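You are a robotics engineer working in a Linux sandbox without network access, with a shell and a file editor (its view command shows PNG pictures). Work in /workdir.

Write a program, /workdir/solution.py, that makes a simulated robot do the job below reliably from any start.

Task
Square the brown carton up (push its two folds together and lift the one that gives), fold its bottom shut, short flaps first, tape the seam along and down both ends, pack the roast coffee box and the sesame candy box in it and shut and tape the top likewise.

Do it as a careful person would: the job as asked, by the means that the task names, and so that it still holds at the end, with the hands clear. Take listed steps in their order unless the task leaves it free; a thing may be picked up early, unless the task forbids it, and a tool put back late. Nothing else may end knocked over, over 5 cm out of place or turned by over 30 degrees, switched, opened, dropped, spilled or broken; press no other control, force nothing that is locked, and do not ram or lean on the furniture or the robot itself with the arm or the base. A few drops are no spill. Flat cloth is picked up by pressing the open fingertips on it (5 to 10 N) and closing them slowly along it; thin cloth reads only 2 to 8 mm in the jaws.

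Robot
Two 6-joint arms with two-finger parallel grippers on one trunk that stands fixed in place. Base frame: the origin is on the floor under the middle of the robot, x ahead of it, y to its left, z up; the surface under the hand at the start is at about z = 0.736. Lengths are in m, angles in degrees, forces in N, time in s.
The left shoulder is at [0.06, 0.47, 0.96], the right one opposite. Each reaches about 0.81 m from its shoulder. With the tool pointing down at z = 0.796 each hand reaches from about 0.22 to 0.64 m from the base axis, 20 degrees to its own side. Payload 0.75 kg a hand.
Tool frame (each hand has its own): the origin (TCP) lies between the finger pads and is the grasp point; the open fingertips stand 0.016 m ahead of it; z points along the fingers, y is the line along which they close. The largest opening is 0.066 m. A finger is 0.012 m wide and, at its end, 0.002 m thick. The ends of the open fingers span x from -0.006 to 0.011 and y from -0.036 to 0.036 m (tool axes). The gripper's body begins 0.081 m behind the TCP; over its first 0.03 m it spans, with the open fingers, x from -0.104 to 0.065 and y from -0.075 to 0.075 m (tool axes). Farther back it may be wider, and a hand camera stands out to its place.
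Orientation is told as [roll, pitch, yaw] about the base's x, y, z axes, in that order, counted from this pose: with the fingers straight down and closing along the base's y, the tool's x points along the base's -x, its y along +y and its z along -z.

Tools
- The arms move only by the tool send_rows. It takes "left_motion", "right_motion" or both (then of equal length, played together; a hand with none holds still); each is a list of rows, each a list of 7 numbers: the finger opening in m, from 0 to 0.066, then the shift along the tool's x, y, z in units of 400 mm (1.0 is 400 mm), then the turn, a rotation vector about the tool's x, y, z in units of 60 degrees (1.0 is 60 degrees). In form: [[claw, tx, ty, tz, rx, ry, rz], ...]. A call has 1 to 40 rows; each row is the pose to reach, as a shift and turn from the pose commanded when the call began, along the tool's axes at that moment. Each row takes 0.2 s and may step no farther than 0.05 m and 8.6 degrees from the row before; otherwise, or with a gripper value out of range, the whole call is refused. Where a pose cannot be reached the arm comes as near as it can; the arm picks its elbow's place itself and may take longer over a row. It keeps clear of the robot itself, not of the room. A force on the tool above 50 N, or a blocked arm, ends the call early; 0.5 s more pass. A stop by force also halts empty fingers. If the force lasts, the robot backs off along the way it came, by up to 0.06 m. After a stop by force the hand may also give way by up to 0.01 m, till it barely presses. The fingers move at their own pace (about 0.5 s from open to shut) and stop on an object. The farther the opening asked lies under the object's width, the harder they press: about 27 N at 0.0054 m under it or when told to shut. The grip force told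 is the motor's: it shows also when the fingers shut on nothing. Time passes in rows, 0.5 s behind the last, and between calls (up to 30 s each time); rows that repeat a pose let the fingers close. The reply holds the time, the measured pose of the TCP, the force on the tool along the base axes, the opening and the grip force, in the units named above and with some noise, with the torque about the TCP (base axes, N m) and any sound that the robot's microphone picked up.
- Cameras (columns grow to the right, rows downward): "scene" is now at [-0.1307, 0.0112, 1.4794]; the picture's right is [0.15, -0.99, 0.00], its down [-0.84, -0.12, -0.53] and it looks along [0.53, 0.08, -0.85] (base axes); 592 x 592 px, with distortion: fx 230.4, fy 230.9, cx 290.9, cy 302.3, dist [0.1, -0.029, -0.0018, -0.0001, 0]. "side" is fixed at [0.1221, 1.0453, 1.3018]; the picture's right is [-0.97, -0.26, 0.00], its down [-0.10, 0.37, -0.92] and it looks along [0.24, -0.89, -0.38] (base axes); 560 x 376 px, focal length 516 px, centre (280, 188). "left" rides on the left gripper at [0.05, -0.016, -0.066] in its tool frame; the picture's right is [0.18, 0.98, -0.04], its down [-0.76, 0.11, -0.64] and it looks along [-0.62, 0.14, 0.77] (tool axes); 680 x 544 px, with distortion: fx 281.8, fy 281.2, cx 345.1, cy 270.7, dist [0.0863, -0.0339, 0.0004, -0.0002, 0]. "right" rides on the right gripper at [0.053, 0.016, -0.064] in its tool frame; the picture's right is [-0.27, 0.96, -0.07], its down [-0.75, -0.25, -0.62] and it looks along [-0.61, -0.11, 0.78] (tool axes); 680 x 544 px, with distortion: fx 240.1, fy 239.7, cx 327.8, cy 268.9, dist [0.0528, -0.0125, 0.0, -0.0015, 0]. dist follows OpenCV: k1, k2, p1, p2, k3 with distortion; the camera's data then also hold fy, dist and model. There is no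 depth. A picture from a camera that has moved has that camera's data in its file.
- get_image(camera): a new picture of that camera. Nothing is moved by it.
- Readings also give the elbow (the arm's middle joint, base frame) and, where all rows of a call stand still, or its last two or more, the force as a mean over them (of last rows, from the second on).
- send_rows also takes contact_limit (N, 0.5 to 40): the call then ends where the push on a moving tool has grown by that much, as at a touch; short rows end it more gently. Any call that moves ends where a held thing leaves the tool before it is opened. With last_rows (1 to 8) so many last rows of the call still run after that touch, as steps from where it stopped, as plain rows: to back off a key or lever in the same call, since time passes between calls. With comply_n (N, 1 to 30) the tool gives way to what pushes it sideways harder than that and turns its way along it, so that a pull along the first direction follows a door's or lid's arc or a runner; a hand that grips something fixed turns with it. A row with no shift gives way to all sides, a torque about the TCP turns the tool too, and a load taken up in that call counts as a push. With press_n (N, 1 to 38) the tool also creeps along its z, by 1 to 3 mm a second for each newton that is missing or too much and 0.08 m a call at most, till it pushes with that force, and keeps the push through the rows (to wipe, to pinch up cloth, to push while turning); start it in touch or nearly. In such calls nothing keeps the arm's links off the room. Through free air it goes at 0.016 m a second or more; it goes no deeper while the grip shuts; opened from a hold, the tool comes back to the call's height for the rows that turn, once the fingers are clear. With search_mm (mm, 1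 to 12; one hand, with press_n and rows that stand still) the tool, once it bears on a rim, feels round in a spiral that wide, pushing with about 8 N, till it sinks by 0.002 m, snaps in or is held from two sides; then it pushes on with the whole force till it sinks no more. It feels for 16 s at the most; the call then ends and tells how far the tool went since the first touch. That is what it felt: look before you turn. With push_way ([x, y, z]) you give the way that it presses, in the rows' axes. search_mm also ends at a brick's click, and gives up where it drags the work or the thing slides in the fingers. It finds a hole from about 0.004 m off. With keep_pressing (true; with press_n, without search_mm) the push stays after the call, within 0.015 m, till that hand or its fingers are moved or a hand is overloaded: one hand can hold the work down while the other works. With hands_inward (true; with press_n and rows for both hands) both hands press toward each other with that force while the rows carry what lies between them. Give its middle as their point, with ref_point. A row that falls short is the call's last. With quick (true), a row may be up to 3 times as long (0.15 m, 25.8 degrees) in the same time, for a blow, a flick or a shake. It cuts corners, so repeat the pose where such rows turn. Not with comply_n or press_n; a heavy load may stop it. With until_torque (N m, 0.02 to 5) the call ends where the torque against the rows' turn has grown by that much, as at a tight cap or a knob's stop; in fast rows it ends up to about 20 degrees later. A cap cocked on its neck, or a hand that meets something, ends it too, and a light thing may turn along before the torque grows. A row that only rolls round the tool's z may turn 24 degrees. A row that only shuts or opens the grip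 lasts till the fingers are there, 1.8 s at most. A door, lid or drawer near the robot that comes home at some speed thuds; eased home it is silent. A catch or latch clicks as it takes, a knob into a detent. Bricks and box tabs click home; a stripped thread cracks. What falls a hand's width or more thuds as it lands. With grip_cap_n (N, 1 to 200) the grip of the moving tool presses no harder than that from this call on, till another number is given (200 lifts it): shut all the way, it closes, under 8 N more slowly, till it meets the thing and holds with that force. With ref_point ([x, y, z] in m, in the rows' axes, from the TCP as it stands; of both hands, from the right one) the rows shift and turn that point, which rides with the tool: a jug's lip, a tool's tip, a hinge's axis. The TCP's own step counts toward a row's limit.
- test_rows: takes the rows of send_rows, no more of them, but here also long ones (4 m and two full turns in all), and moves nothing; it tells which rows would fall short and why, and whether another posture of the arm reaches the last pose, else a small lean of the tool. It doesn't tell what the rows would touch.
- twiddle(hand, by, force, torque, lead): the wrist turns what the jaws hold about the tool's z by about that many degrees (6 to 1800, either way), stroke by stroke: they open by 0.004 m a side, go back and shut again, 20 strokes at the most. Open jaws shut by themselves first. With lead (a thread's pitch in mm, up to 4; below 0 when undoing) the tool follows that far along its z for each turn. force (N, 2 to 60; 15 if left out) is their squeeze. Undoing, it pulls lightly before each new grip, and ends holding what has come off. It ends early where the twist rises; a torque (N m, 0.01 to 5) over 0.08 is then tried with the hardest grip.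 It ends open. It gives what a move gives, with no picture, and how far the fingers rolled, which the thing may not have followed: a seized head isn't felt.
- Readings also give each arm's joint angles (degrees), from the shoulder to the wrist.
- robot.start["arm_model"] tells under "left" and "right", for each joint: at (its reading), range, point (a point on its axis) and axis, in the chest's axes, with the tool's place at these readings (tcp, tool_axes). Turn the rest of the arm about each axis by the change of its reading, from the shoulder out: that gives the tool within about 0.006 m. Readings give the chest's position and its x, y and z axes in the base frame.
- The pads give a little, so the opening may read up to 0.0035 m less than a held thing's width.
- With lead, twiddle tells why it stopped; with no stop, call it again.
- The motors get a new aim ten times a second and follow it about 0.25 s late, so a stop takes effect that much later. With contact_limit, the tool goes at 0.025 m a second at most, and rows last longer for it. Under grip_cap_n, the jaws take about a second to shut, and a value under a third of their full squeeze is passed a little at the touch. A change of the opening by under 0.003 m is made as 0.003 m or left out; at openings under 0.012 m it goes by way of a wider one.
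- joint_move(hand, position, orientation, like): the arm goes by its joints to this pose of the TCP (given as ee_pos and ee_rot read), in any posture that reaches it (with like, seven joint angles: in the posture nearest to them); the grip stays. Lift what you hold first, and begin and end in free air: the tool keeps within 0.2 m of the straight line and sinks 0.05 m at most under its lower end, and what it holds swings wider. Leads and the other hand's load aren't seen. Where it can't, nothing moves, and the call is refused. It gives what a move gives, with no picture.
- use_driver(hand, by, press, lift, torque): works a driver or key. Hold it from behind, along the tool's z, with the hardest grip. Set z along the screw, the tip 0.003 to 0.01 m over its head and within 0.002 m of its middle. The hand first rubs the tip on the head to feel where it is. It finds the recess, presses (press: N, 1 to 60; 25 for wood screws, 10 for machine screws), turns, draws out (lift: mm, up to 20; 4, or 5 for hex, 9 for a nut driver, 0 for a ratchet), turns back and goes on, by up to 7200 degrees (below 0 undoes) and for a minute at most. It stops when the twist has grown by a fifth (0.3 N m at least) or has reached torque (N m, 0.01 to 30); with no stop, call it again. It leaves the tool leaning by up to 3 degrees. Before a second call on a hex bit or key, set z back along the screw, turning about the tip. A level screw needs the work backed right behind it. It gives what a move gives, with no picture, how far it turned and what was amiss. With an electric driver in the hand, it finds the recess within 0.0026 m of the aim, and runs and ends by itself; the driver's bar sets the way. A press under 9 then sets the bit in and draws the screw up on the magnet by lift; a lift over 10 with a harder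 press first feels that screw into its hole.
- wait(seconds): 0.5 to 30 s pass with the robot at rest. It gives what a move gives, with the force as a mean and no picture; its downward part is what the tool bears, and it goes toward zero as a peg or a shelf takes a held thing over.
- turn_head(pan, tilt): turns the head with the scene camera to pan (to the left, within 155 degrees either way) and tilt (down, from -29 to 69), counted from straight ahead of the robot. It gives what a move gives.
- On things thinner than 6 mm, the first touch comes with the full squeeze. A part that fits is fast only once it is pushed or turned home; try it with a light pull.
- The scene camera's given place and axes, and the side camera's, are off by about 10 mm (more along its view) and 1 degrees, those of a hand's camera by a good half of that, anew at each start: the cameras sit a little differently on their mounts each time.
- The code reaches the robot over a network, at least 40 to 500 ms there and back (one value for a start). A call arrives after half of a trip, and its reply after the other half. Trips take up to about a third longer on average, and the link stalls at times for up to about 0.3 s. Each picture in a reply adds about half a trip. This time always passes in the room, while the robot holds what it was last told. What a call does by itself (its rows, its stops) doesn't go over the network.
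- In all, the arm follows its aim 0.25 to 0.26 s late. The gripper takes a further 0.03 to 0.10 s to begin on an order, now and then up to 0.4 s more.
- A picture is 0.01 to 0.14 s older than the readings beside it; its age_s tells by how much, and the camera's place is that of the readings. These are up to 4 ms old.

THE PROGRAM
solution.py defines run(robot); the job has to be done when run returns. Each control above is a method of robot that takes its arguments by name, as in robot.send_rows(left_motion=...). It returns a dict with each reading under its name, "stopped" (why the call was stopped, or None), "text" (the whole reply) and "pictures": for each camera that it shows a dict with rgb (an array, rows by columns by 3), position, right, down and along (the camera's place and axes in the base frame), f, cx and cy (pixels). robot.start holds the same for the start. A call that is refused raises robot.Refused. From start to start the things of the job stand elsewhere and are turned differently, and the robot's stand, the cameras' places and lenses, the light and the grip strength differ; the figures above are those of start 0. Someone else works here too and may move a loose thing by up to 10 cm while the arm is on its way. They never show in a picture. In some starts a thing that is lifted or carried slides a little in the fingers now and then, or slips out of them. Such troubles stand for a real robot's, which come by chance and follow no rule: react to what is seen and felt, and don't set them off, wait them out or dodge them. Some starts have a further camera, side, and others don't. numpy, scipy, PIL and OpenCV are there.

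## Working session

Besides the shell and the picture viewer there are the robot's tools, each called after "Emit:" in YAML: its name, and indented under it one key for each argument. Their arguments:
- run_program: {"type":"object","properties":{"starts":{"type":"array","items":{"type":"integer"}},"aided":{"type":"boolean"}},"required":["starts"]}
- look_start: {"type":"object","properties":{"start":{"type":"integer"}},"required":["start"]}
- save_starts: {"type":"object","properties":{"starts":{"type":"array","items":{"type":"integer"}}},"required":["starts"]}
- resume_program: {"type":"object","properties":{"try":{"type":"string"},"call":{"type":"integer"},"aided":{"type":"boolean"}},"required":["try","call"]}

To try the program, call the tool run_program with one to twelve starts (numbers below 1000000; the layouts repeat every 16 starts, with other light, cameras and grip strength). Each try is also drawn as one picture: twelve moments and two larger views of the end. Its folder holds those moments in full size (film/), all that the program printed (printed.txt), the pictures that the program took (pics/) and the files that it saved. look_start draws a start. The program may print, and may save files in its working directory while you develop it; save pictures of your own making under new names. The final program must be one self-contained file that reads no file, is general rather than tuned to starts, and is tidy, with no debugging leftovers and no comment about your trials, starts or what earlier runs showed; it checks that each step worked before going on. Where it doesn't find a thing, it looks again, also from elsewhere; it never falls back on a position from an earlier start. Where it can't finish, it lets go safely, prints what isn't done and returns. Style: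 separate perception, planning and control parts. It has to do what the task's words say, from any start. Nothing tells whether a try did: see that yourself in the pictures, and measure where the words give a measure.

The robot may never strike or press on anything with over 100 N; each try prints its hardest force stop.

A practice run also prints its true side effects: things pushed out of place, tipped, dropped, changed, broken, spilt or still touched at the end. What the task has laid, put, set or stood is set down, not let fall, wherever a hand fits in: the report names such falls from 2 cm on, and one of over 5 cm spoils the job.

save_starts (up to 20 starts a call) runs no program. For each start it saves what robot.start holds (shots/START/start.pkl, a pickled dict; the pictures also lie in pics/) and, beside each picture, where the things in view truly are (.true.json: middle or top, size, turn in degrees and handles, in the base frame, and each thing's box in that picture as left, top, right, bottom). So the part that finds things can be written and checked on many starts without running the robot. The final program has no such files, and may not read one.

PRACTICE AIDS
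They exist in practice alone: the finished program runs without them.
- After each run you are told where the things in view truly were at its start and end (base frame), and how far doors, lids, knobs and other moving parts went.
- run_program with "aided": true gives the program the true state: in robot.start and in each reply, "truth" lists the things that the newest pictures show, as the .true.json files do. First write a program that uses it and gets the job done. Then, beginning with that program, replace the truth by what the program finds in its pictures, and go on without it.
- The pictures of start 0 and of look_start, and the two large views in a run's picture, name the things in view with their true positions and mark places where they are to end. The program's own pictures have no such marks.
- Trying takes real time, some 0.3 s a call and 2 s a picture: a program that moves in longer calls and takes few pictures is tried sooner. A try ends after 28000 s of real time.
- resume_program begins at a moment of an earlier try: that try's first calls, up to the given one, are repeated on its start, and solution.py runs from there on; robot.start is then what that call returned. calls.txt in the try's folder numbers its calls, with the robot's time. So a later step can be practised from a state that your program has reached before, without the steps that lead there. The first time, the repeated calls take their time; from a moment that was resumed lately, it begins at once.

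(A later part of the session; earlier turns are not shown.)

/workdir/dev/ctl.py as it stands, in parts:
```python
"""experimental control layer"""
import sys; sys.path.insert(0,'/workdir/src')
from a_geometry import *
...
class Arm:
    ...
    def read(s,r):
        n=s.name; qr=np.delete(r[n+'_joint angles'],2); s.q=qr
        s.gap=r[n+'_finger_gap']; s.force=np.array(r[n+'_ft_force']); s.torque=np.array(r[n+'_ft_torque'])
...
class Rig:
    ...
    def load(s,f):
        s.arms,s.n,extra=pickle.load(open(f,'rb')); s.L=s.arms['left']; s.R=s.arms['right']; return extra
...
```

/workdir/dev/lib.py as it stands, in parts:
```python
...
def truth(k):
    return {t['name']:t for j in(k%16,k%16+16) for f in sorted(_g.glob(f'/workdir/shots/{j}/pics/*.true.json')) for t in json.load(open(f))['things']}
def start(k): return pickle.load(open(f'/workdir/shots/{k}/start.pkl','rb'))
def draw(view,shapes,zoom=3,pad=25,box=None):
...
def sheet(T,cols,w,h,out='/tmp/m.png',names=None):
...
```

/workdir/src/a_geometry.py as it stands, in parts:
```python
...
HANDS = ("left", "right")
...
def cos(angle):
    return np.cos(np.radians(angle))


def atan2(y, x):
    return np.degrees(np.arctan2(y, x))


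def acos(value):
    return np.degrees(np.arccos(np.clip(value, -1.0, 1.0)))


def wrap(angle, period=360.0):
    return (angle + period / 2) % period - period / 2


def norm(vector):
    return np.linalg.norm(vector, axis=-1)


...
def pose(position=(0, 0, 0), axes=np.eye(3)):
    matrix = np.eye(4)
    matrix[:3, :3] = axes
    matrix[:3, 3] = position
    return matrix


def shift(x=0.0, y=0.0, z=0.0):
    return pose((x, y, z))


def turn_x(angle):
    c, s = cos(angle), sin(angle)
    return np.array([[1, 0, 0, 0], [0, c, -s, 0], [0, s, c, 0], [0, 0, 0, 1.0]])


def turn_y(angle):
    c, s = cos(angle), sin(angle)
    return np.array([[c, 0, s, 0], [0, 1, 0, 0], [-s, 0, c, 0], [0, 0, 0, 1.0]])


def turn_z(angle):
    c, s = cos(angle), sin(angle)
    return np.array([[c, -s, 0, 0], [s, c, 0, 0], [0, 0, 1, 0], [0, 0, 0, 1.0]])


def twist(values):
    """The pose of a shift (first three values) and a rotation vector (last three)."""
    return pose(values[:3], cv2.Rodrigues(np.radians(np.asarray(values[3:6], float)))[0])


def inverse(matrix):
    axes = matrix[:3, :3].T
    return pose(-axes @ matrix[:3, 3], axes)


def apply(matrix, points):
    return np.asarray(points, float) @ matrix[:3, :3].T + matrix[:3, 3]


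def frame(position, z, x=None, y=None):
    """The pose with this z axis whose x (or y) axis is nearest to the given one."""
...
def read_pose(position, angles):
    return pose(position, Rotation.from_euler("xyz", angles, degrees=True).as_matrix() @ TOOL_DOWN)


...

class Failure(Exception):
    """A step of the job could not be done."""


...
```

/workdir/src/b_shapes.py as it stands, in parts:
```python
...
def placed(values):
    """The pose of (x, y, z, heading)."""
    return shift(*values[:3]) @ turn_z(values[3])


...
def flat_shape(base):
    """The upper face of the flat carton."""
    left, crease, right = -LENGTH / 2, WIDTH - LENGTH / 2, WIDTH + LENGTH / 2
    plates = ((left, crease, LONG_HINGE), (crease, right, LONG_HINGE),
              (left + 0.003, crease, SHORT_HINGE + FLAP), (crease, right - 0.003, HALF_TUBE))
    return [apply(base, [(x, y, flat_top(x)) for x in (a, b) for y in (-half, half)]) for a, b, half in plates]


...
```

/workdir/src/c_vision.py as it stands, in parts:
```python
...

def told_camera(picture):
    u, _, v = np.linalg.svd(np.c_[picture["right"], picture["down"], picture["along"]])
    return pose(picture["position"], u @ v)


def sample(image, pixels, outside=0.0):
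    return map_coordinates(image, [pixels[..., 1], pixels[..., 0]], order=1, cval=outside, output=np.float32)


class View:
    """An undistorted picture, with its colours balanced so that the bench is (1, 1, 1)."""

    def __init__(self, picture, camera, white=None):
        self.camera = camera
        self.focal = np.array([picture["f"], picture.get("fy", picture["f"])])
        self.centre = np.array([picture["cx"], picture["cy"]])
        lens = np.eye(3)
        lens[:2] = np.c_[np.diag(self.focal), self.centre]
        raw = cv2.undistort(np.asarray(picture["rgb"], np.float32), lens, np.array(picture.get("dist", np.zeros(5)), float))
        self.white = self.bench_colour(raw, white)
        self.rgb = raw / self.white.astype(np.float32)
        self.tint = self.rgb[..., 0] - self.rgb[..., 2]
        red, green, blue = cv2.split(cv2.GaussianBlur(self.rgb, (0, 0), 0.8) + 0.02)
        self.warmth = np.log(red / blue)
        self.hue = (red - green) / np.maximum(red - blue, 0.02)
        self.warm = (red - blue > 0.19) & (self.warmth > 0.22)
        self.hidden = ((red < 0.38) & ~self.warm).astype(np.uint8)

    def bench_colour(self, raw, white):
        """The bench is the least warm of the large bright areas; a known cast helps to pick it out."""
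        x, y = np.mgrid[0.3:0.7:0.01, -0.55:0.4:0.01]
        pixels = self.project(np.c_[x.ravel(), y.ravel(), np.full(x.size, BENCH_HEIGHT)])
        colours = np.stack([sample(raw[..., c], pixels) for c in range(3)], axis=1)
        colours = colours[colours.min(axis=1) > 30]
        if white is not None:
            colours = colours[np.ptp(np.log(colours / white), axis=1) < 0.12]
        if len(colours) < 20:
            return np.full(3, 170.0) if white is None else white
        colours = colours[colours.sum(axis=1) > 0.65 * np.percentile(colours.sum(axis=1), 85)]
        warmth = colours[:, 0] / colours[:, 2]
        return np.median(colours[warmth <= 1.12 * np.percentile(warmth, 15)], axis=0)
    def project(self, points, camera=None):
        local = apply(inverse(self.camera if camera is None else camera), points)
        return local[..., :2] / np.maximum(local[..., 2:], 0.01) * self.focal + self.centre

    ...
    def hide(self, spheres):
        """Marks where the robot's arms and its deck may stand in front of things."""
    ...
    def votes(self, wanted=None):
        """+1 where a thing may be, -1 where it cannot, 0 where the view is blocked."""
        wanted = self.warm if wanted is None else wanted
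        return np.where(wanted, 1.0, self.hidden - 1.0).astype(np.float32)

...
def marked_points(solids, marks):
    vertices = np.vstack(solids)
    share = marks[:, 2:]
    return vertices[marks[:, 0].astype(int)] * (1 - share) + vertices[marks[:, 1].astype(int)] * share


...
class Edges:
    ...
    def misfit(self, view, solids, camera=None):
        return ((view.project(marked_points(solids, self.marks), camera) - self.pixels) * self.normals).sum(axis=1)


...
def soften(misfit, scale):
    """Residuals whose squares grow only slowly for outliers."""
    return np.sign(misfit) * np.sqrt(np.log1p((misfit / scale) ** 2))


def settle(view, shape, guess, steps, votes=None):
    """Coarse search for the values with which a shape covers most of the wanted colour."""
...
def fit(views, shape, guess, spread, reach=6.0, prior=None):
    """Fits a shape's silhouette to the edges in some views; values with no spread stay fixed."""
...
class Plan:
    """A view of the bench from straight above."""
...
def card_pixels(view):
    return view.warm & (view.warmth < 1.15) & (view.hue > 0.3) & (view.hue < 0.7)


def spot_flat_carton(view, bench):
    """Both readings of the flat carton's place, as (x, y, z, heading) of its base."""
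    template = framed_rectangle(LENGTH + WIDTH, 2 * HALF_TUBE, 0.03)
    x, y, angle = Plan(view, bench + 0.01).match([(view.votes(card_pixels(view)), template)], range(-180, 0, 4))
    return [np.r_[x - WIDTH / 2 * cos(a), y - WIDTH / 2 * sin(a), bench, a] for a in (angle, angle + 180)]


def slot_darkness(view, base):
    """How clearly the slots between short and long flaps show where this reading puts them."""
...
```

View /workdir/start0/pics/000_scene.png

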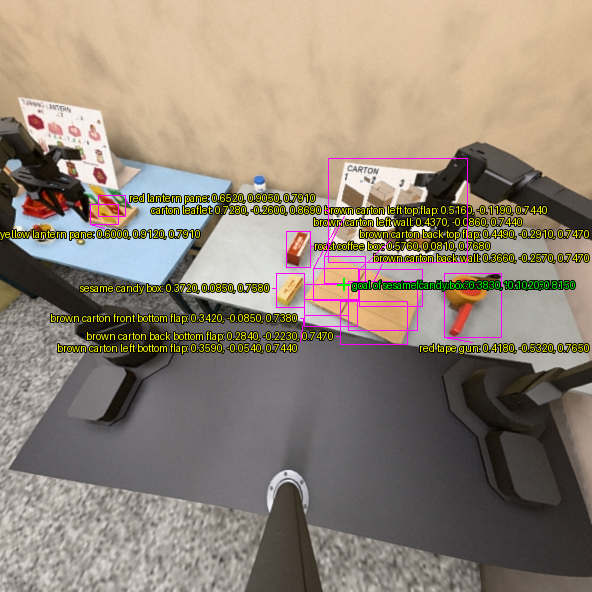

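View /workdir/start0/pics/000_side.png

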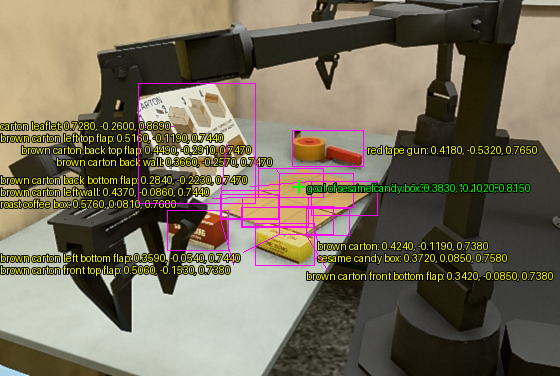

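```bash
cd /workdir/dev && cat > t_lay.py <<'E'
from lib import *
T=[]
for k in range(16):
    t=truth(k); s=start(k); p=s['pictures']['scene']; v=View(p,told_camera(p))
    P=Plan(v,0.74); im=np.dstack([P.of(v.rgb[...,c]) for c in(2,1,0)])[::-1,::-1]*170
    im=cv2.resize(im.clip(0,255).astype(np.uint8),None,fx=1.6,fy=1.6,interpolation=cv2.INTER_CUBIC)
    px=lambda x,y:(int((0.7-y)/0.005*1.6),int((0.9-x)/0.005*1.6))
    for x in(.2,.4,.6):
        for y in(-.6,-.4,-.2,0,.2,.4): cv2.circle(im,px(x,y),2,(255,0,0),-1)
    T.append(im)
    print(k,np.array(s['left_ee_pos']).round(2),np.array(s['right_ee_pos']).round(2),' '.join(f"{n.split()[-2 if 'box' in n else -1]}({t[n]['centre'][0]:.2f},{t[n]['centre'][1]:.2f},{t[n]['yaw']:.0f})" for n in t if 'centre' in t[n] and ('brown carton ' not in n) and abs(t[n]['centre'][1])<0.75))
sheet(T,4,496,256,names=range(16))
E
python3 t_lay.py
```

```text
0 [0.35 0.69 1.03] [ 0.35 -0.23  1.05] carton(0.42,-0.12,-113) coffee(0.58,0.08,-14) candy(0.37,0.09,-22) gun(0.42,-0.53,-29) leaflet(0.73,-0.26,-95)
1 [0.32 0.16 1.05] [ 0.33 -0.12  1.  ] carton(0.35,-0.01,-109) coffee(0.57,0.08,138) candy(0.40,0.20,95) gun(0.49,-0.41,14) leaflet(0.76,-0.11,-88)
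2 [0.36 0.67 0.99] [ 0.45 -0.3   1.01] coffee(0.63,0.13,-66) candy(0.38,0.06,151) gun(0.51,-0.47,14)
3 [0.41 0.3  1.06] [ 0.33 -0.13  1.04] carton(0.50,0.01,-99) coffee(0.39,0.18,160) candy(0.57,0.16,174)
4 [0.35 0.69 1.05] [ 0.41 -0.26  1.02] carton(0.54,-0.14,-99) coffee(0.57,0.07,53) candy(0.41,0.19,-169) gun(0.46,-0.45,-39) leaflet(0.78,-0.33,-100)
5 [0.4  0.23 1.  ] [ 0.33 -0.11  0.99] carton(0.44,-0.09,-125) coffee(0.33,0.27,-89) candy(0.55,0.15,-33) gun(0.41,-0.43,-5)
6 [0.34 0.08 1.04] [ 0.34 -0.24  1.01] carton(0.50,-0.17,-107) coffee(0.36,0.10,47) candy(0.50,0.17,-91) gun(0.52,-0.53,-2)
7 [0.38 0.63 0.95] [ 0.39 -0.4   1.01] coffee(0.41,0.04,-62) candy(0.59,-0.06,-98) gun(0.48,-0.60,-38) leaflet(0.81,-0.32,-95)
8 [0.28 0.07 1.06] [ 0.35 -0.28  1.05] carton(0.35,-0.16,-106) coffee(0.48,0.01,-1) candy(0.36,0.10,5) gun(0.35,-0.55,5) leaflet(0.70,-0.28,-92)
9 [0.35 0.68 1.01] [ 0.37 -0.2   1.03] carton(0.38,-0.10,-29) coffee(0.58,0.06,120) candy(0.27,0.18,-150)
10 [0.31 0.18 1.08] [ 0.35 -0.05  1.01] carton(0.31,0.00,-93) coffee(0.47,0.20,-127) candy(0.34,0.19,-109) leaflet(0.66,-0.03,-97)
11 [0.28 0.05 1.06] [ 0.35 -0.22  1.03] carton(0.49,-0.17,-79) coffee(0.43,0.08,145) candy(0.33,0.11,56) gun(0.51,-0.51,-25)
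12 [0.37 0.66 0.96] [ 0.41 -0.35  1.03] coffee(0.41,0.01,104) candy(0.52,0.04,172)
13 [0.32 0.16 1.03] [ 0.39 -0.15  0.96] carton(0.44,0.00,-82) coffee(0.28,0.15,-69) candy(0.45,0.18,12) gun(0.45,-0.44,41) leaflet(0.73,-0.17,-90)
14 [0.35 0.05 1.03] [ 0.37 -0.26  0.99] carton(0.33,-0.13,-95) coffee(0.30,0.06,-4) candy(0.47,-0.01,-4) gun(0.43,-0.59,-2) leaflet(0.78,-0.17,-89)
15 [0.34 0.24 1.08] [ 0.34 -0.08  0.96] carton(0.38,-0.03,-83) coffee(0.38,0.14,-139) candy(0.26,0.23,88) gun(0.51,-0.43,60) leaflet(0.77,-0.03,-80)
```

View /tmp/m.png

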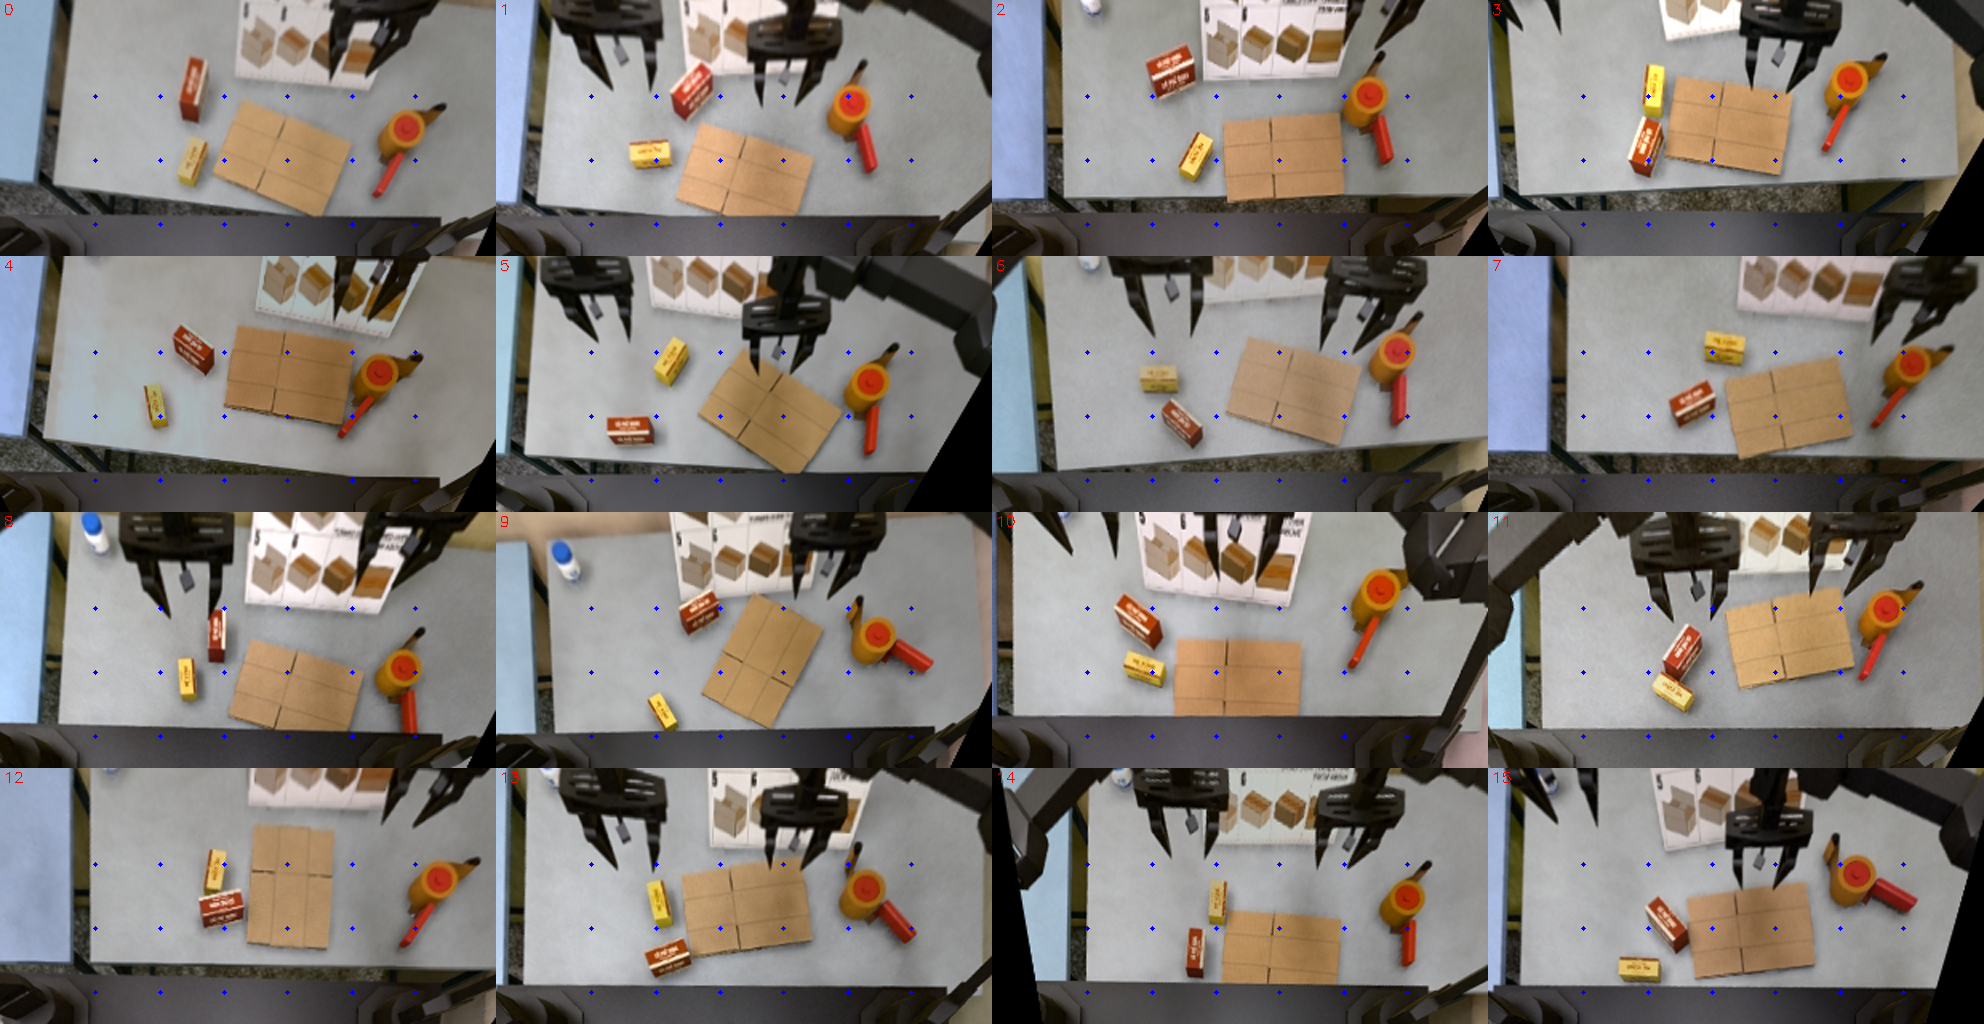

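```bash
cd /workdir && cat runs/*/printed.txt | grep '  !' | sed 's/[0-9.-]\+/N/g' | sort | uniq -c | sort -rn | cut -c1-420 | head -30; grep -h joint_move runs/055_start1/calls.txt | head -3 | cut -c1-200; tail -3 runs/052_start1/calls.txt | cut -c1-150; cd dev; python3 -c "
from lib import *
t=truth(10)
for n in t: print(n,{k:v for k,v in t[n].items() if k not in('name','box')}) if n in('carton leaflet','brown carton','brown carton inside','brown carton left wall','brown carton left top flap','brown carton back wall') else None
s=start(10); print([k for k in s]); print({k:v for k,v in s['pictures']['left'].items() if k!='rgb'})
"
```

```text
     20   ! N {'heard': 'rip'}
      6   ! N {'stops so far': N}
      3   ! N {'stopped': 'stopped in row N (left hand): the arm was blocked (hand on something outside); the commanded pose is now the measured one'}
      3   ! N {'left hand out of reach, approached as far as the arm can': "row N (row N: the arm would meet the robot's body; short by N m and N degrees)"}
      3   ! N {'heard': 'snap, rip'}
      3   ! N {'heard': 'snap'}
      2   ! N {'stopped': 'stopped in row N (left hand): the force on the tool passed its limit at N N (the readings are from after the stop); the commanded pose is now the measured one'}
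      2   ! N {'stopped': 'stopped in row N (left hand): the arm was blocked; the commanded pose is now the measured one'}
      2   ! N {'right hand out of reach, approached as far as the arm can': "row N (row N: the arm would meet the robot's body; short by N m and N degrees)"}
      2   ! N {'heard': 'rip, rip, rip'}
      2   ! N {'heard': 'rip, rip'}
      2   ! N {'heard': 'crack'}
      1   ! N {'stopped': 'stopped in row N (right hand): the force on the tool passed its limit at N N (the readings are from after the stop); the commanded pose is now the measured one'}
      1   ! N {'stopped': 'stopped in row N (right hand): the arm was blocked (hand on something outside); the commanded pose is now the measured one'}
      1   ! N {'stopped': 'stopped in row N (right hand): the arm was blocked (hand on something outside); the commanded pose is now the measured one', 'stops so far': N, 'stopped in row N (right hand)': 'the arm was blocked (hand on something outside); the commanded pose is now the measured one'}
      1   ! N {'stopped': 'stopped in row N (left hand): the held thing left the tool; the commanded pose is now the measured one'}
      1   ! N {'right hand out of reach, approached as far as the arm can': 'row N (row N: the arm is stretched; short by N m and N degrees)'}
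1 2.1 s joint_move
7 15.1 s joint_move
13 29.1 s joint_move
391 579.8 s send_rows
392 582.6 s send_rows
393 582.7 s get_image
brown carton {'centre': [0.313, 0.001, 0.746], 'size': [0.22, 0.101, 0.004], 'yaw': -93.0, 'tilt': 0, 'foot_top_z': [0.745, 0.748]}
brown carton inside {'top': [0.269, 0.003, 0.823], 'size': [0.208, 0.138], 'yaw': -93.0}
brown carton left wall {'centre': [0.315, 0.036, 0.753], 'moves': 'turns', 'axis': [-1.0, 0.05, 0.0], 'pivot': [0.311, -0.039, 0.754], 'now': 2.0, 'shut_open': [90.0, 0.0]}
brown carton left top flap {'centre': [0.4, 0.032, 0.753], 'handles': [[0.43, 0.03, 0.753]], 'moves': 'turns', 'axis': [0.05, 1.0, -0.03], 'pivot': [0.362, 0.034, 0.753], 'now': 0.0, 'shut_open': [90.0, 0.0]}
brown carton back wall {'centre': [0.306, -0.149, 0.756], 'moves': 'turns', 'axis': [-1.0, 0.05, 0.0], 'pivot': [0.301, -0.259, 0.754], 'now': 178.0, 'shut_open': [90.0, 0.0]}
carton leaflet {'centre': [0.656, -0.028, 0.877], 'size': [0.42, 0.193, 0.265], 'yaw': -97.0, 'tilt': 0, 'foot_top_z': [0.745, 1.01]}
['stopped', 'text', 'time_s', 'left_ee_pos', 'left_ee_rot', 'left_ft_force', 'left_ft_torque', 'left_finger_gap', 'left_gripper_force', 'left_joint angles', 'left_elbow', 'right_ee_pos', 'right_ee_rot', 'right_ft_force', 'right_ft_torque', 'right_finger_gap', 'right_gripper_force', 'right_joint angles', 'right_elbow', 'chest position', 'chest axes', 'head pan, tilt', 'pictures', 'arm_model']
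{'position': array([0.256, 0.157, 1.152]), 'right': array([-0.213,  0.976,  0.052]), 'down': array([0.797, 0.142, 0.588]), 'along': array([ 0.566,  0.166, -0.807]), 'f': 222.7, 'cx': 336.4, 'cy': 268.7, 'fy': 223.5, 'dist': array([ 0.091, -0.021,  0.002, -0.001,  0.   ]), 'model': 'radial', 'age_s': 0.024}
```

```bash
cd /workdir && cp src/a_geometry.py dev/a_geometry.py && sed -i "s#sys.path.insert(0,'/workdir/src')#sys.path.insert(0,'/workdir/dev')#" dev/ctl.py && rm -rf src/__pycache__ && python3 - <<'E'
s=open('src/a_geometry.py').read()
i=s.index('class Failure(Exception)')
s=s[:i]+'''def told_camera(picture):
    u, _, v = np.linalg.svd(np.c_[picture["right"], picture["down"], picture["along"]])
    return pose(picture["position"], u @ v)


class Failure(Exception):
    """A step of the job could not be done."""


class Stopped(Failure):
    """The robot ended a move early."""


# ----------------------------------------------------------------------------
# Arm model
# ----------------------------------------------------------------------------

class Kinematics:
    """Six-joint arm with a spherical wrist and a camera, with the link lengths that the robot tells."""

    FLANGE = pose(axes=[[0, 0, 1], [0, 1, 0], [-1, 0, 0]])

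    def __init__(self, hand, start):
        model = start["arm_model"][hand]
        points = np.array(model["point"])
        self.sign = np.sign(model["axis"][0][2])
        self.shoulder = points[1] + np.round(start["chest position"], 3)
        self.limits = np.delete(np.array(model["range"]), 2, axis=0)
        upper = points[3] - points[1]
        self.upper = norm(upper)
        self.crank = atan2(upper @ np.cross(model["axis"][1], Z), upper[2]) - model["at"][1]
        self.fore = norm(points[5] - points[3])
        self.hand = norm(model["tcp"] - points[5])
        self.mount = inverse(read_pose(start[hand + "_ee_pos"], start[hand + "_ee_rot"])) @ told_camera(start["pictures"][hand])
        self.trunk, self.offsets = np.eye(4), np.zeros(6)

    def corrected(self, trunk, offsets, mount_error):
        other = copy(self)
        other.trunk, other.offsets, other.mount = trunk, offsets, self.mount @ twist(mount_error)
        return other

    def links(self, q):
        """Frames at the shoulder, the elbow, the wrist (before and after its bend) and the tool."""
        q = q + self.offsets
        shoulder = self.trunk @ pose(self.shoulder) @ turn_z(self.sign * q[0]) @ turn_y(q[1] + self.crank - 90)
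        elbow = shoulder @ shift(self.upper) @ turn_y(q[2] - self.crank)
        wrist = elbow @ shift(self.fore) @ turn_x(self.sign * q[3])
        bent = wrist @ turn_y(q[4])
        return shoulder, elbow, wrist, bent, bent @ shift(self.hand) @ turn_x(self.sign * q[5]) @ self.FLANGE

    def tool(self, q):
        return self.links(q)[4]

    def camera(self, q):
        return self.tool(q) @ self.mount

    def margin(self, q):
        """How far the joints are from the ends of their ranges."""
        return min((q - self.limits[:, 0]).min(), (self.limits[:, 1] - q).min())

    def postures(self, tool):
        """Both sets of joint angles for a tool pose, whatever their ranges; none if it is too far."""
        tool = inverse(self.trunk) @ tool
        wrist = tool[:3, 3] - tool[:3, 2] * self.hand - self.shoulder
        span = norm(wrist)
        if span > self.upper + self.fore - 0.002:
            return []
        waist = atan2(wrist[1], wrist[0])
        lift = acos((self.upper ** 2 + span ** 2 - self.fore ** 2) / (2 * self.upper * span))
        knee = acos((self.upper ** 2 + self.fore ** 2 - span ** 2) / (2 * self.upper * self.fore))
        shoulder = 90 - atan2(wrist[2], norm(wrist[:2])) - lift - self.crank
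        elbow = 180 - knee + self.crank
        m = (turn_z(waist) @ turn_y(shoulder + elbow - 90)).T @ tool @ self.FLANGE.T
        roll, bend, spin = atan2(m[1, 0], -m[2, 0]), acos(m[0, 0]), atan2(m[0, 1], m[0, 2])
        return [wrap(np.array([self.sign * waist, shoulder, elbow, self.sign * (roll + flip),
                               bend * cos(flip), self.sign * (spin + flip)]) - self.offsets) for flip in (0, 180)]

    def nearest(self, tool, near):
        return min(self.postures(tool), key=lambda q: np.abs(wrap(q - near)).sum(), default=None)

    def solve(self, tool, near):
        """The joint angles for a tool pose that follow on from given ones, or None."""
        q = self.nearest(tool, near)
        return q if q is not None and self.margin(q) > 1 and np.abs(q - near).max() < 180 else None

    def joint_axes(self, links):
        shoulder, elbow, wrist, bent, _ = links
        axes = np.array([self.sign * Z, shoulder[:3, 1], shoulder[:3, 1],
                         self.sign * elbow[:3, 0], wrist[:3, 1], self.sign * bent[:3, 0]])
        return axes, np.array([link[:3, 3] for link in (shoulder, shoulder, elbow, wrist, wrist, wrist)])

    def jacobian(self, q):
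        links = self.links(q)
        axes, origins = self.joint_axes(links)
        return np.c_[np.cross(axes, links[4][:3, 3] - origins), axes].T

    def weight_torques(self, q):
        links = self.links(q)
        axes, origins = self.joint_axes(links)
        torques = np.zeros(6)
        for joints, mass, middle in ((2, 0.79, apply(links[0], (0.227, 0, 0))),
                                     (3, 0.73, apply(links[1], (0.187, 0, 0))),
                                     (5, 0.72, apply(links[4], (-0.008, 0, -0.1)))):
            lever = np.cross(middle - origins[:joints], -9.81 * mass * Z)
            torques[:joints] += (lever * axes[:joints]).sum(axis=1)
        return torques
'''
s='from copy import copy\n'+s
open('src/a_geometry.py','w').write(s)
s=open('src/c_vision.py').read()
i=s.index('def told_camera'); j=s.index('def sample')
open('src/c_vision.py','w').write(s[:i]+s[j:])
E
cat > src/d_calibration.py <<'E'


class Calibration:
    """Errors of the joint readings and the camera mounts, found from views of the flat carton."""

    ARM = np.r_[1.2, 0.5, 0.5, 2.5, 2.5, 2.5, [0.005] * 3, [0.6] * 3]
    SPREAD = np.r_[0.03, 0.03, 0.02, 5, 0.5, 0.5, 0.01, 0.01, 0.016, [1.2] * 3, ARM, ARM]

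    def __init__(self, told, scene, base):
        self.told, self.told_scene, self.guess = told, scene, np.array(base)
        self.adopt(np.zeros(len(self.SPREAD)))

    def adopt(self, state):
        self.state, values = state, state * self.SPREAD
        self.base = self.guess + values[:4]
        trunk = shift(z=BENCH_HEIGHT) @ turn_x(values[4]) @ turn_y(values[5]) @ shift(z=-BENCH_HEIGHT)
        self.scene = self.told_scene @ twist(values[6:12])
        self.arms = {hand: self.told[hand].corrected(trunk, part[:6], part[6:])
                     for hand, part in zip(HANDS, values[12:].reshape(2, 12))}

    def camera(self, name, q):
        return self.scene if name == "scene" else self.arms[name].camera(q)

    def first_edges(self, view):
        """The carton's edges in a view whose place is known only roughly."""
        lever = norm(view.camera[:3, 3] - self.base[:3])
        pivot = view.camera @ shift(z=lever)

        def shape(error):
            return flat_shape(pivot @ twist(error) @ inverse(pivot) @ placed(self.base))

        error = settle(view, shape, np.zeros(6), (0.02, 0.02, 0.008, 0, 0, 3), view.votes(card_pixels(view)))
        result = fit([view], shape, error, (0.02, 0.02, 0.02, 4, 4, 4), reach=14)
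        return view.edges(shape(result.values), 2.0) if result.good else None

    def solve(self, shots):
        """Fits all errors to the shots (camera name, joint angles, view); tells how well each agrees."""
        def misfits(state):
            self.adopt(state)
            solids = flat_shape(placed(self.base))
            return [edge.misfit(view, solids, self.camera(name, q)) for (name, q, view), edge in zip(shots, edges) if edge]

        edges = [self.first_edges(view) for _, _, view in shots]
        for scale, reach in ((30.0, None), (3.0, 4.0), (1.0, 2.0), (0.7, 2.0)):
            self.adopt(least_squares(lambda state: np.r_[soften(np.concatenate(misfits(state)), scale) * scale / 2, state],
                                     self.state, max_nfev=8).x)
            if reach:
                for name, q, view in shots:
                    view.camera = self.camera(name, q)
                edges = [view.edges(flat_shape(placed(self.base)), reach) for _, _, view in shots]
        return np.array([(np.abs(misfit) < 1.3).sum() / max(edge.in_view, 1) for misfit, edge in zip(misfits(self.state), edges)])
E
cd dev && cat > t_cal.py <<'E'
from lib import *
for k in(1,13):
  s,log=pickle.load(open(f'../runs/004_start{k}/cal.pkl','rb')); K={h:Kinematics(h,s) for h in HANDS}; ref=pickle.load(open(f'cal{k}.pkl','rb')); t=truth(k)['brown carton']
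  print('ref',[ref[h]['off'].round(2) for h in HANDS])
  for sub in range(4):
    t0=time.time(); p=s['pictures']['scene']; v=View(p,told_camera(p)); v.hide(np.zeros((0,4)))
    F=[fit([v],lambda a:flat_shape(placed(a)),g,(.02,.02,.015,5)) for g in spot_flat_carton(v,.74)]; f=max(F,key=lambda f:slot_darkness(v,placed(f.values)))
    shots=[('scene',None,v)]
    for l in log[sub::4]:
        h=l['h']; p=l['r']['pictures'][h]; w=View(p,told_camera(p),v.white); w.hide(np.zeros((0,4))); shots.append((h,K[h].nearest(told_camera(p)@inverse(K[h].mount),l['qc']),w))
    c=Calibration(K,v.camera,f.values); sup=c.solve(shots)
    A=shift(*t['centre'][:2],{1:.7427,13:.7491}[k])@turn_z(t['yaw'])@inverse(placed(c.base)); o=''
    for h,sg in zip(HANDS,(1,-1)):
        R=K[h].corrected(ref['trunk'],ref[h]['off'],np.zeros(6)); E=[]
        for T in(frame((.37,0,.85),(0,-sg*.5,-1),x=sg*Y),frame((.3,0,.85),(.6,-sg*.3,-1),x=-X),frame((.4,sg*.1,.85),(0,-sg,0),x=-X),frame((.45,sg*.4,.78),-Z,x=-X)):
            q=R.nearest(T,np.array([0,0,90,0,60,0])); E.append((A@c.arms[h].tool(q)-T)[:3,3]*1e3)
        o+=f" {c.arms[h].offsets.round(1)} e{np.mean(E,0).round(1)}+-{np.std(E,0).max():.1f}"
    print(k,f'{time.time()-t0:.0f}s sup {sup.min():.2f}/{np.median(sup):.2f}',o)
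  sheet([draw(w,[flat_shape(placed(c.base))],1,box=(0,0,680,544)) for _,_,w in shots[1:13]],4,480,384)
E
python3 t_cal.py
```

```text
ref [array([ 0.47, -0.34, -0.19, -2.11,  1.25,  1.67]), array([ 0.26, -0.37, -0.33, -0.27,  0.67, -1.64])]
1 4s sup 0.67/0.91  [ 0.6 -0.3  0.1 -1.9  1.2  2.4] e[4.2 0.5 2.8]+-2.8 [ 0.7  0.7 -0.6 -0.2  0.6 -1.6] e[-0.7  2.6 -3.7]+-1.6
1 4s sup 0.71/0.89  [ 0.7 -0.1 -0.2 -2.   1.4  1.9] e[ 1.6 -1.4 -0.8]+-1.2 [ 0.8 -0.4 -0.2 -0.3  0.6 -1.4] e[-1.5  2.   0.7]+-0.7
1 3s sup 0.73/0.90  [ 0.7  0.  -0.3 -2.   1.5  2.5] e[ 5.3 -2.1 -1.3]+-3.0 [ 0.8 -0.  -0.3 -0.2  0.6 -1.7] e[-0.4  2.  -0.8]+-1.1
1 3s sup 0.72/0.90  [ 0.8 -0.3  0.1 -2.1  1.3  1.8] e[ 0.5 -2.5 -1.2]+-1.1 [ 0.8 -0.3 -0.2 -0.1  0.5 -0.9] e[-0.2  1.5  0.3]+-1.2
ref [array([-1.66,  0.05,  0.07,  0.86,  3.61, -1.51]), array([ 0.87, -0.02,  0.2 ,  0.84, -3.03, -0.78])]
13 3s sup 0.73/0.88  [-1.8  0.6 -0.4  0.9  3.6 -1.7] e[-1.5  0.1 -0.3]+-1.0 [ 0.7  0.4 -0.2  0.8 -3.  -1. ] e[-0.5 -0.  -0.4]+-0.6
13 4s sup 0.80/0.93  [-1.7  0.4 -0.2  0.8  3.4 -1.5] e[-1.2  1.5  1. ]+-0.7 [ 0.6  0.4 -0.   0.8 -3.1 -1.1] e[-0.   1.   0.8]+-0.9
13 4s sup 0.82/0.90  [-1.6  0.3  0.2  0.9  3.4 -1.4] e[0.4 0.7 0.7]+-0.3 [ 1.1  0.3  0.1  0.6 -3.  -0.7] e[-0.2  1.7  1.5]+-0.6
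13 4s sup 0.83/0.95  [-1.7  0.6 -0.1  0.8  3.4 -1.4] e[ 0.6 -0.9 -2.2]+-0.4 [ 1.   0.4 -0.2  0.9 -2.9 -0.9] e[0.3 0.3 1.3]+-0.9
```

View /tmp/m.png

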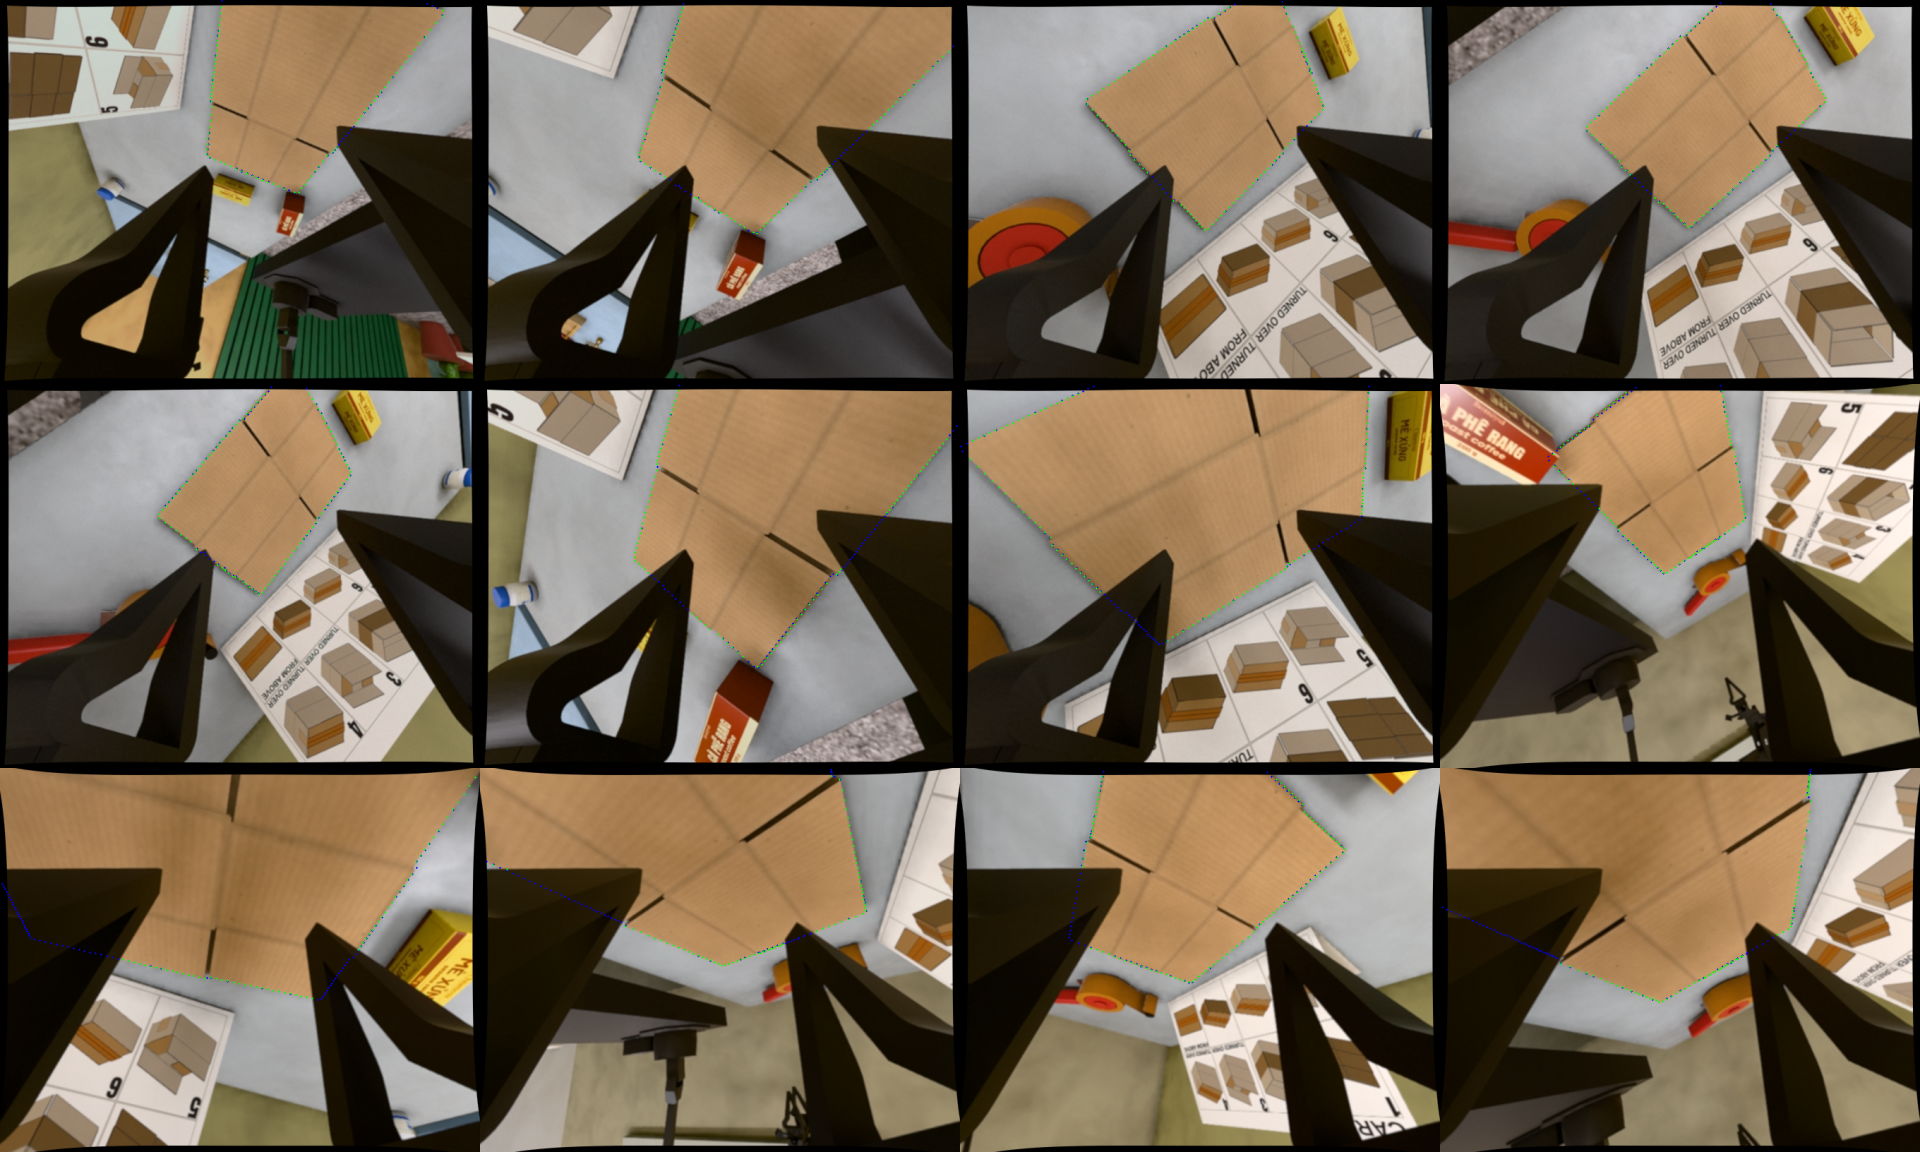

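```bash
cd /workdir/dev && cat > t_cal2.py <<'E'
from lib import *
print([sorted({round(v['now'],1) for v in truth(k).values() if 'now' in v}) for k in range(16)])
for k in(1,13):
    s,log=pickle.load(open(f'../runs/004_start{k}/cal.pkl','rb')); K={h:Kinematics(h,s) for h in HANDS}; ref=pickle.load(open(f'cal{k}.pkl','rb')); t=truth(k)['brown carton']
    p=s['pictures']['scene']; v=View(p,told_camera(p)); v.hide(np.zeros((0,4)))
    F=[fit([v],lambda a:flat_shape(placed(a)),g,(.02,.02,.015,5)) for g in spot_flat_carton(v,.74)]; f=max(F,key=lambda f:slot_darkness(v,placed(f.values)))
    shots=[('scene',None,v)]
    for l in log:
        h=l['h']; p=l['r']['pictures'][h]; w=View(p,told_camera(p),v.white); w.hide(np.zeros((0,4))); shots.append((h,K[h].nearest(told_camera(p)@inverse(K[h].mount),l['qc']),w))
    c=Calibration(K,v.camera,f.values); sup=c.solve(shots); print((c.state).round(1))
    A=shift(*t['centre'][:2],{1:.7427,13:.7491}[k])@turn_z(t['yaw'])@inverse(placed(c.base)); o=''
    for h,sg in zip(HANDS,(1,-1)):
        R=K[h].corrected(ref['trunk'],ref[h]['off'],np.zeros(6)); E=[]
        for T in(frame((.37,0,.85),(0,-sg*.5,-1),x=sg*Y),frame((.3,0,.85),(.6,-sg*.3,-1),x=-X),frame((.4,sg*.1,.85),(0,-sg,0),x=-X),frame((.45,sg*.4,.78),-Z,x=-X)):
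            q=R.nearest(T,np.array([0,0,90,0,60,0])); E.append((A@c.arms[h].tool(q)-T)[:3,3]*1e3)
        o+=f" {c.arms[h].offsets.round(1)} e{np.mean(E,0).round(1)}+-{np.std(E,0).max():.1f}"
    print(o)
    B=placed(c.base); S=flat_shape(B); rec=[]
    for _,_,w in shots[1:]:
        e=w.edges(S,4); P=marked_points(S,e.marks); L=apply(inverse(B),P); d=apply(inverse(B),w.camera[:3,3])-L; m=-e.misfit(w,S)
        N=np.where((abs(L[:,1])>.12)[:,None],np.sign(L[:,1:2])*Y,np.sign(L[:,:1])*X); sc=((w.project(apply(B,L+N*.001))-w.project(P))*e.normals).sum(1)
        rec+=list(np.c_[L[:,:2],m/sc,(d*N).sum(1)/d[:,2]])
    rec=np.array(rec); x,y=rec[:,0],rec[:,1]
    for n,m in(('Lwall',(x<-.1)&(abs(y)<.045)),('Lflap',(x<-.1)&(abs(y)>.055)&(abs(y)<.12)),('Rwall',(x>.25)&(abs(y)<.045)),('Rflap',(x>.25)&(abs(y)>.055)&(abs(y)<.12)),('short',(abs(y)>.12)&(x<.035)),('long1',(abs(y)>.12)&(x>.045)&(x<.11)),('long2',(abs(y)>.12)&(x>.11))):
        print(n,[np.median(rec[m&(rec[:,3]>a)&(rec[:,3]<b),2]).round(1).item() for a,b in((-9,-.8),(-.8,-.4),(-.4,0),(0,.3),(.3,9))])
E
python3 t_cal2.py 2>&1 | grep -v -i warn | grep -v 'ret = \|return _m'
```

```text
[[0.0, 2.0, 178.0], [0.0, 2.0, 178.0], [0.0, 2.0, 178.0], [0.0, 2.0, 178.0], [0.0, 2.0, 178.0], [0.0, 2.0, 178.0], [0.0, 2.0, 178.0], [0.0, 2.0, 178.0], [0.0, 2.0, 178.0], [0.0, 2.0, 178.0], [0.0, 2.0, 178.0], [0.0, 2.0, 178.0], [0.0, 2.0, 178.0], [0.0, 2.0, 178.0], [0.0, 2.0, 178.0], [0.0, 2.0, 178.0]]
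[ 0.1 -0.1 -0.5 -0.   0.3  1.2  0.  -0.   0.6 -0.1  0.1 -0.   0.5 -0.6 -0.2 -0.8  0.5  0.8 -0.5 -1.   1.9  0.9 -0.3 -0.3  0.5  0.3 -1.1 -0.1  0.3 -0.6  0.6  1.4  1.7 -1.4  0.5  0.1]
 [ 0.7 -0.3 -0.1 -2.   1.3  2. ] e[ 2.5 -0.6  0.7]+-1.7 [ 0.6  0.1 -0.5 -0.2  0.7 -1.5] e[ 0.1  1.9 -1.8]+-0.6
Lwall [1.1, 0.3, 0.5, 0.7, 1.0]
Lflap [0.5, -0.0, -0.4, -0.4, -0.0]
Rwall [1.1, 0.4, 0.4, 1.1, nan]
Rflap [0.2, -0.3, -0.6, -0.4, nan]
short [0.0, -0.1, 0.5, 1.6, nan]
long1 [-0.0, -0.5, -0.5, -0.4, nan]
long2 [-0.3, -0.5, -0.3, -0.2, nan]
[ 0.5  0.5 -0.8  0.2 -0.1 -0.7 -0.3 -0.5  1.2 -0.1 -0.6 -0.6 -1.4  1.1 -0.3  0.3  1.4 -0.6 -0.6  0.   0.6 -0.2 -0.   0.2  0.7  1.3 -0.4  0.3 -1.2 -0.4 -1.3 -0.1 -1.3 -0.8  0.5  0.4]
 [-1.7  0.5 -0.2  0.9  3.4 -1.4] e[-0.2  0.9  0.2]+-0.3 [ 0.8  0.6 -0.2  0.8 -3.  -1.1] e[-0.4  1.3  0.3]+-1.0
Lwall [0.9, 0.1, 0.7, 0.8, 1.4]
Lflap [0.6, -0.1, 0.1, -0.1, -0.9]
Rwall [1.1, 0.8, 1.0, 1.4, 0.9]
Rflap [0.6, 0.2, 0.1, 0.2, -1.5]
short [-0.1, -0.1, 0.6, 2.8, nan]
long1 [-0.2, -0.3, -0.5, -0.1, nan]
long2 [0.0, -0.3, -0.3, -0.0, nan]
```

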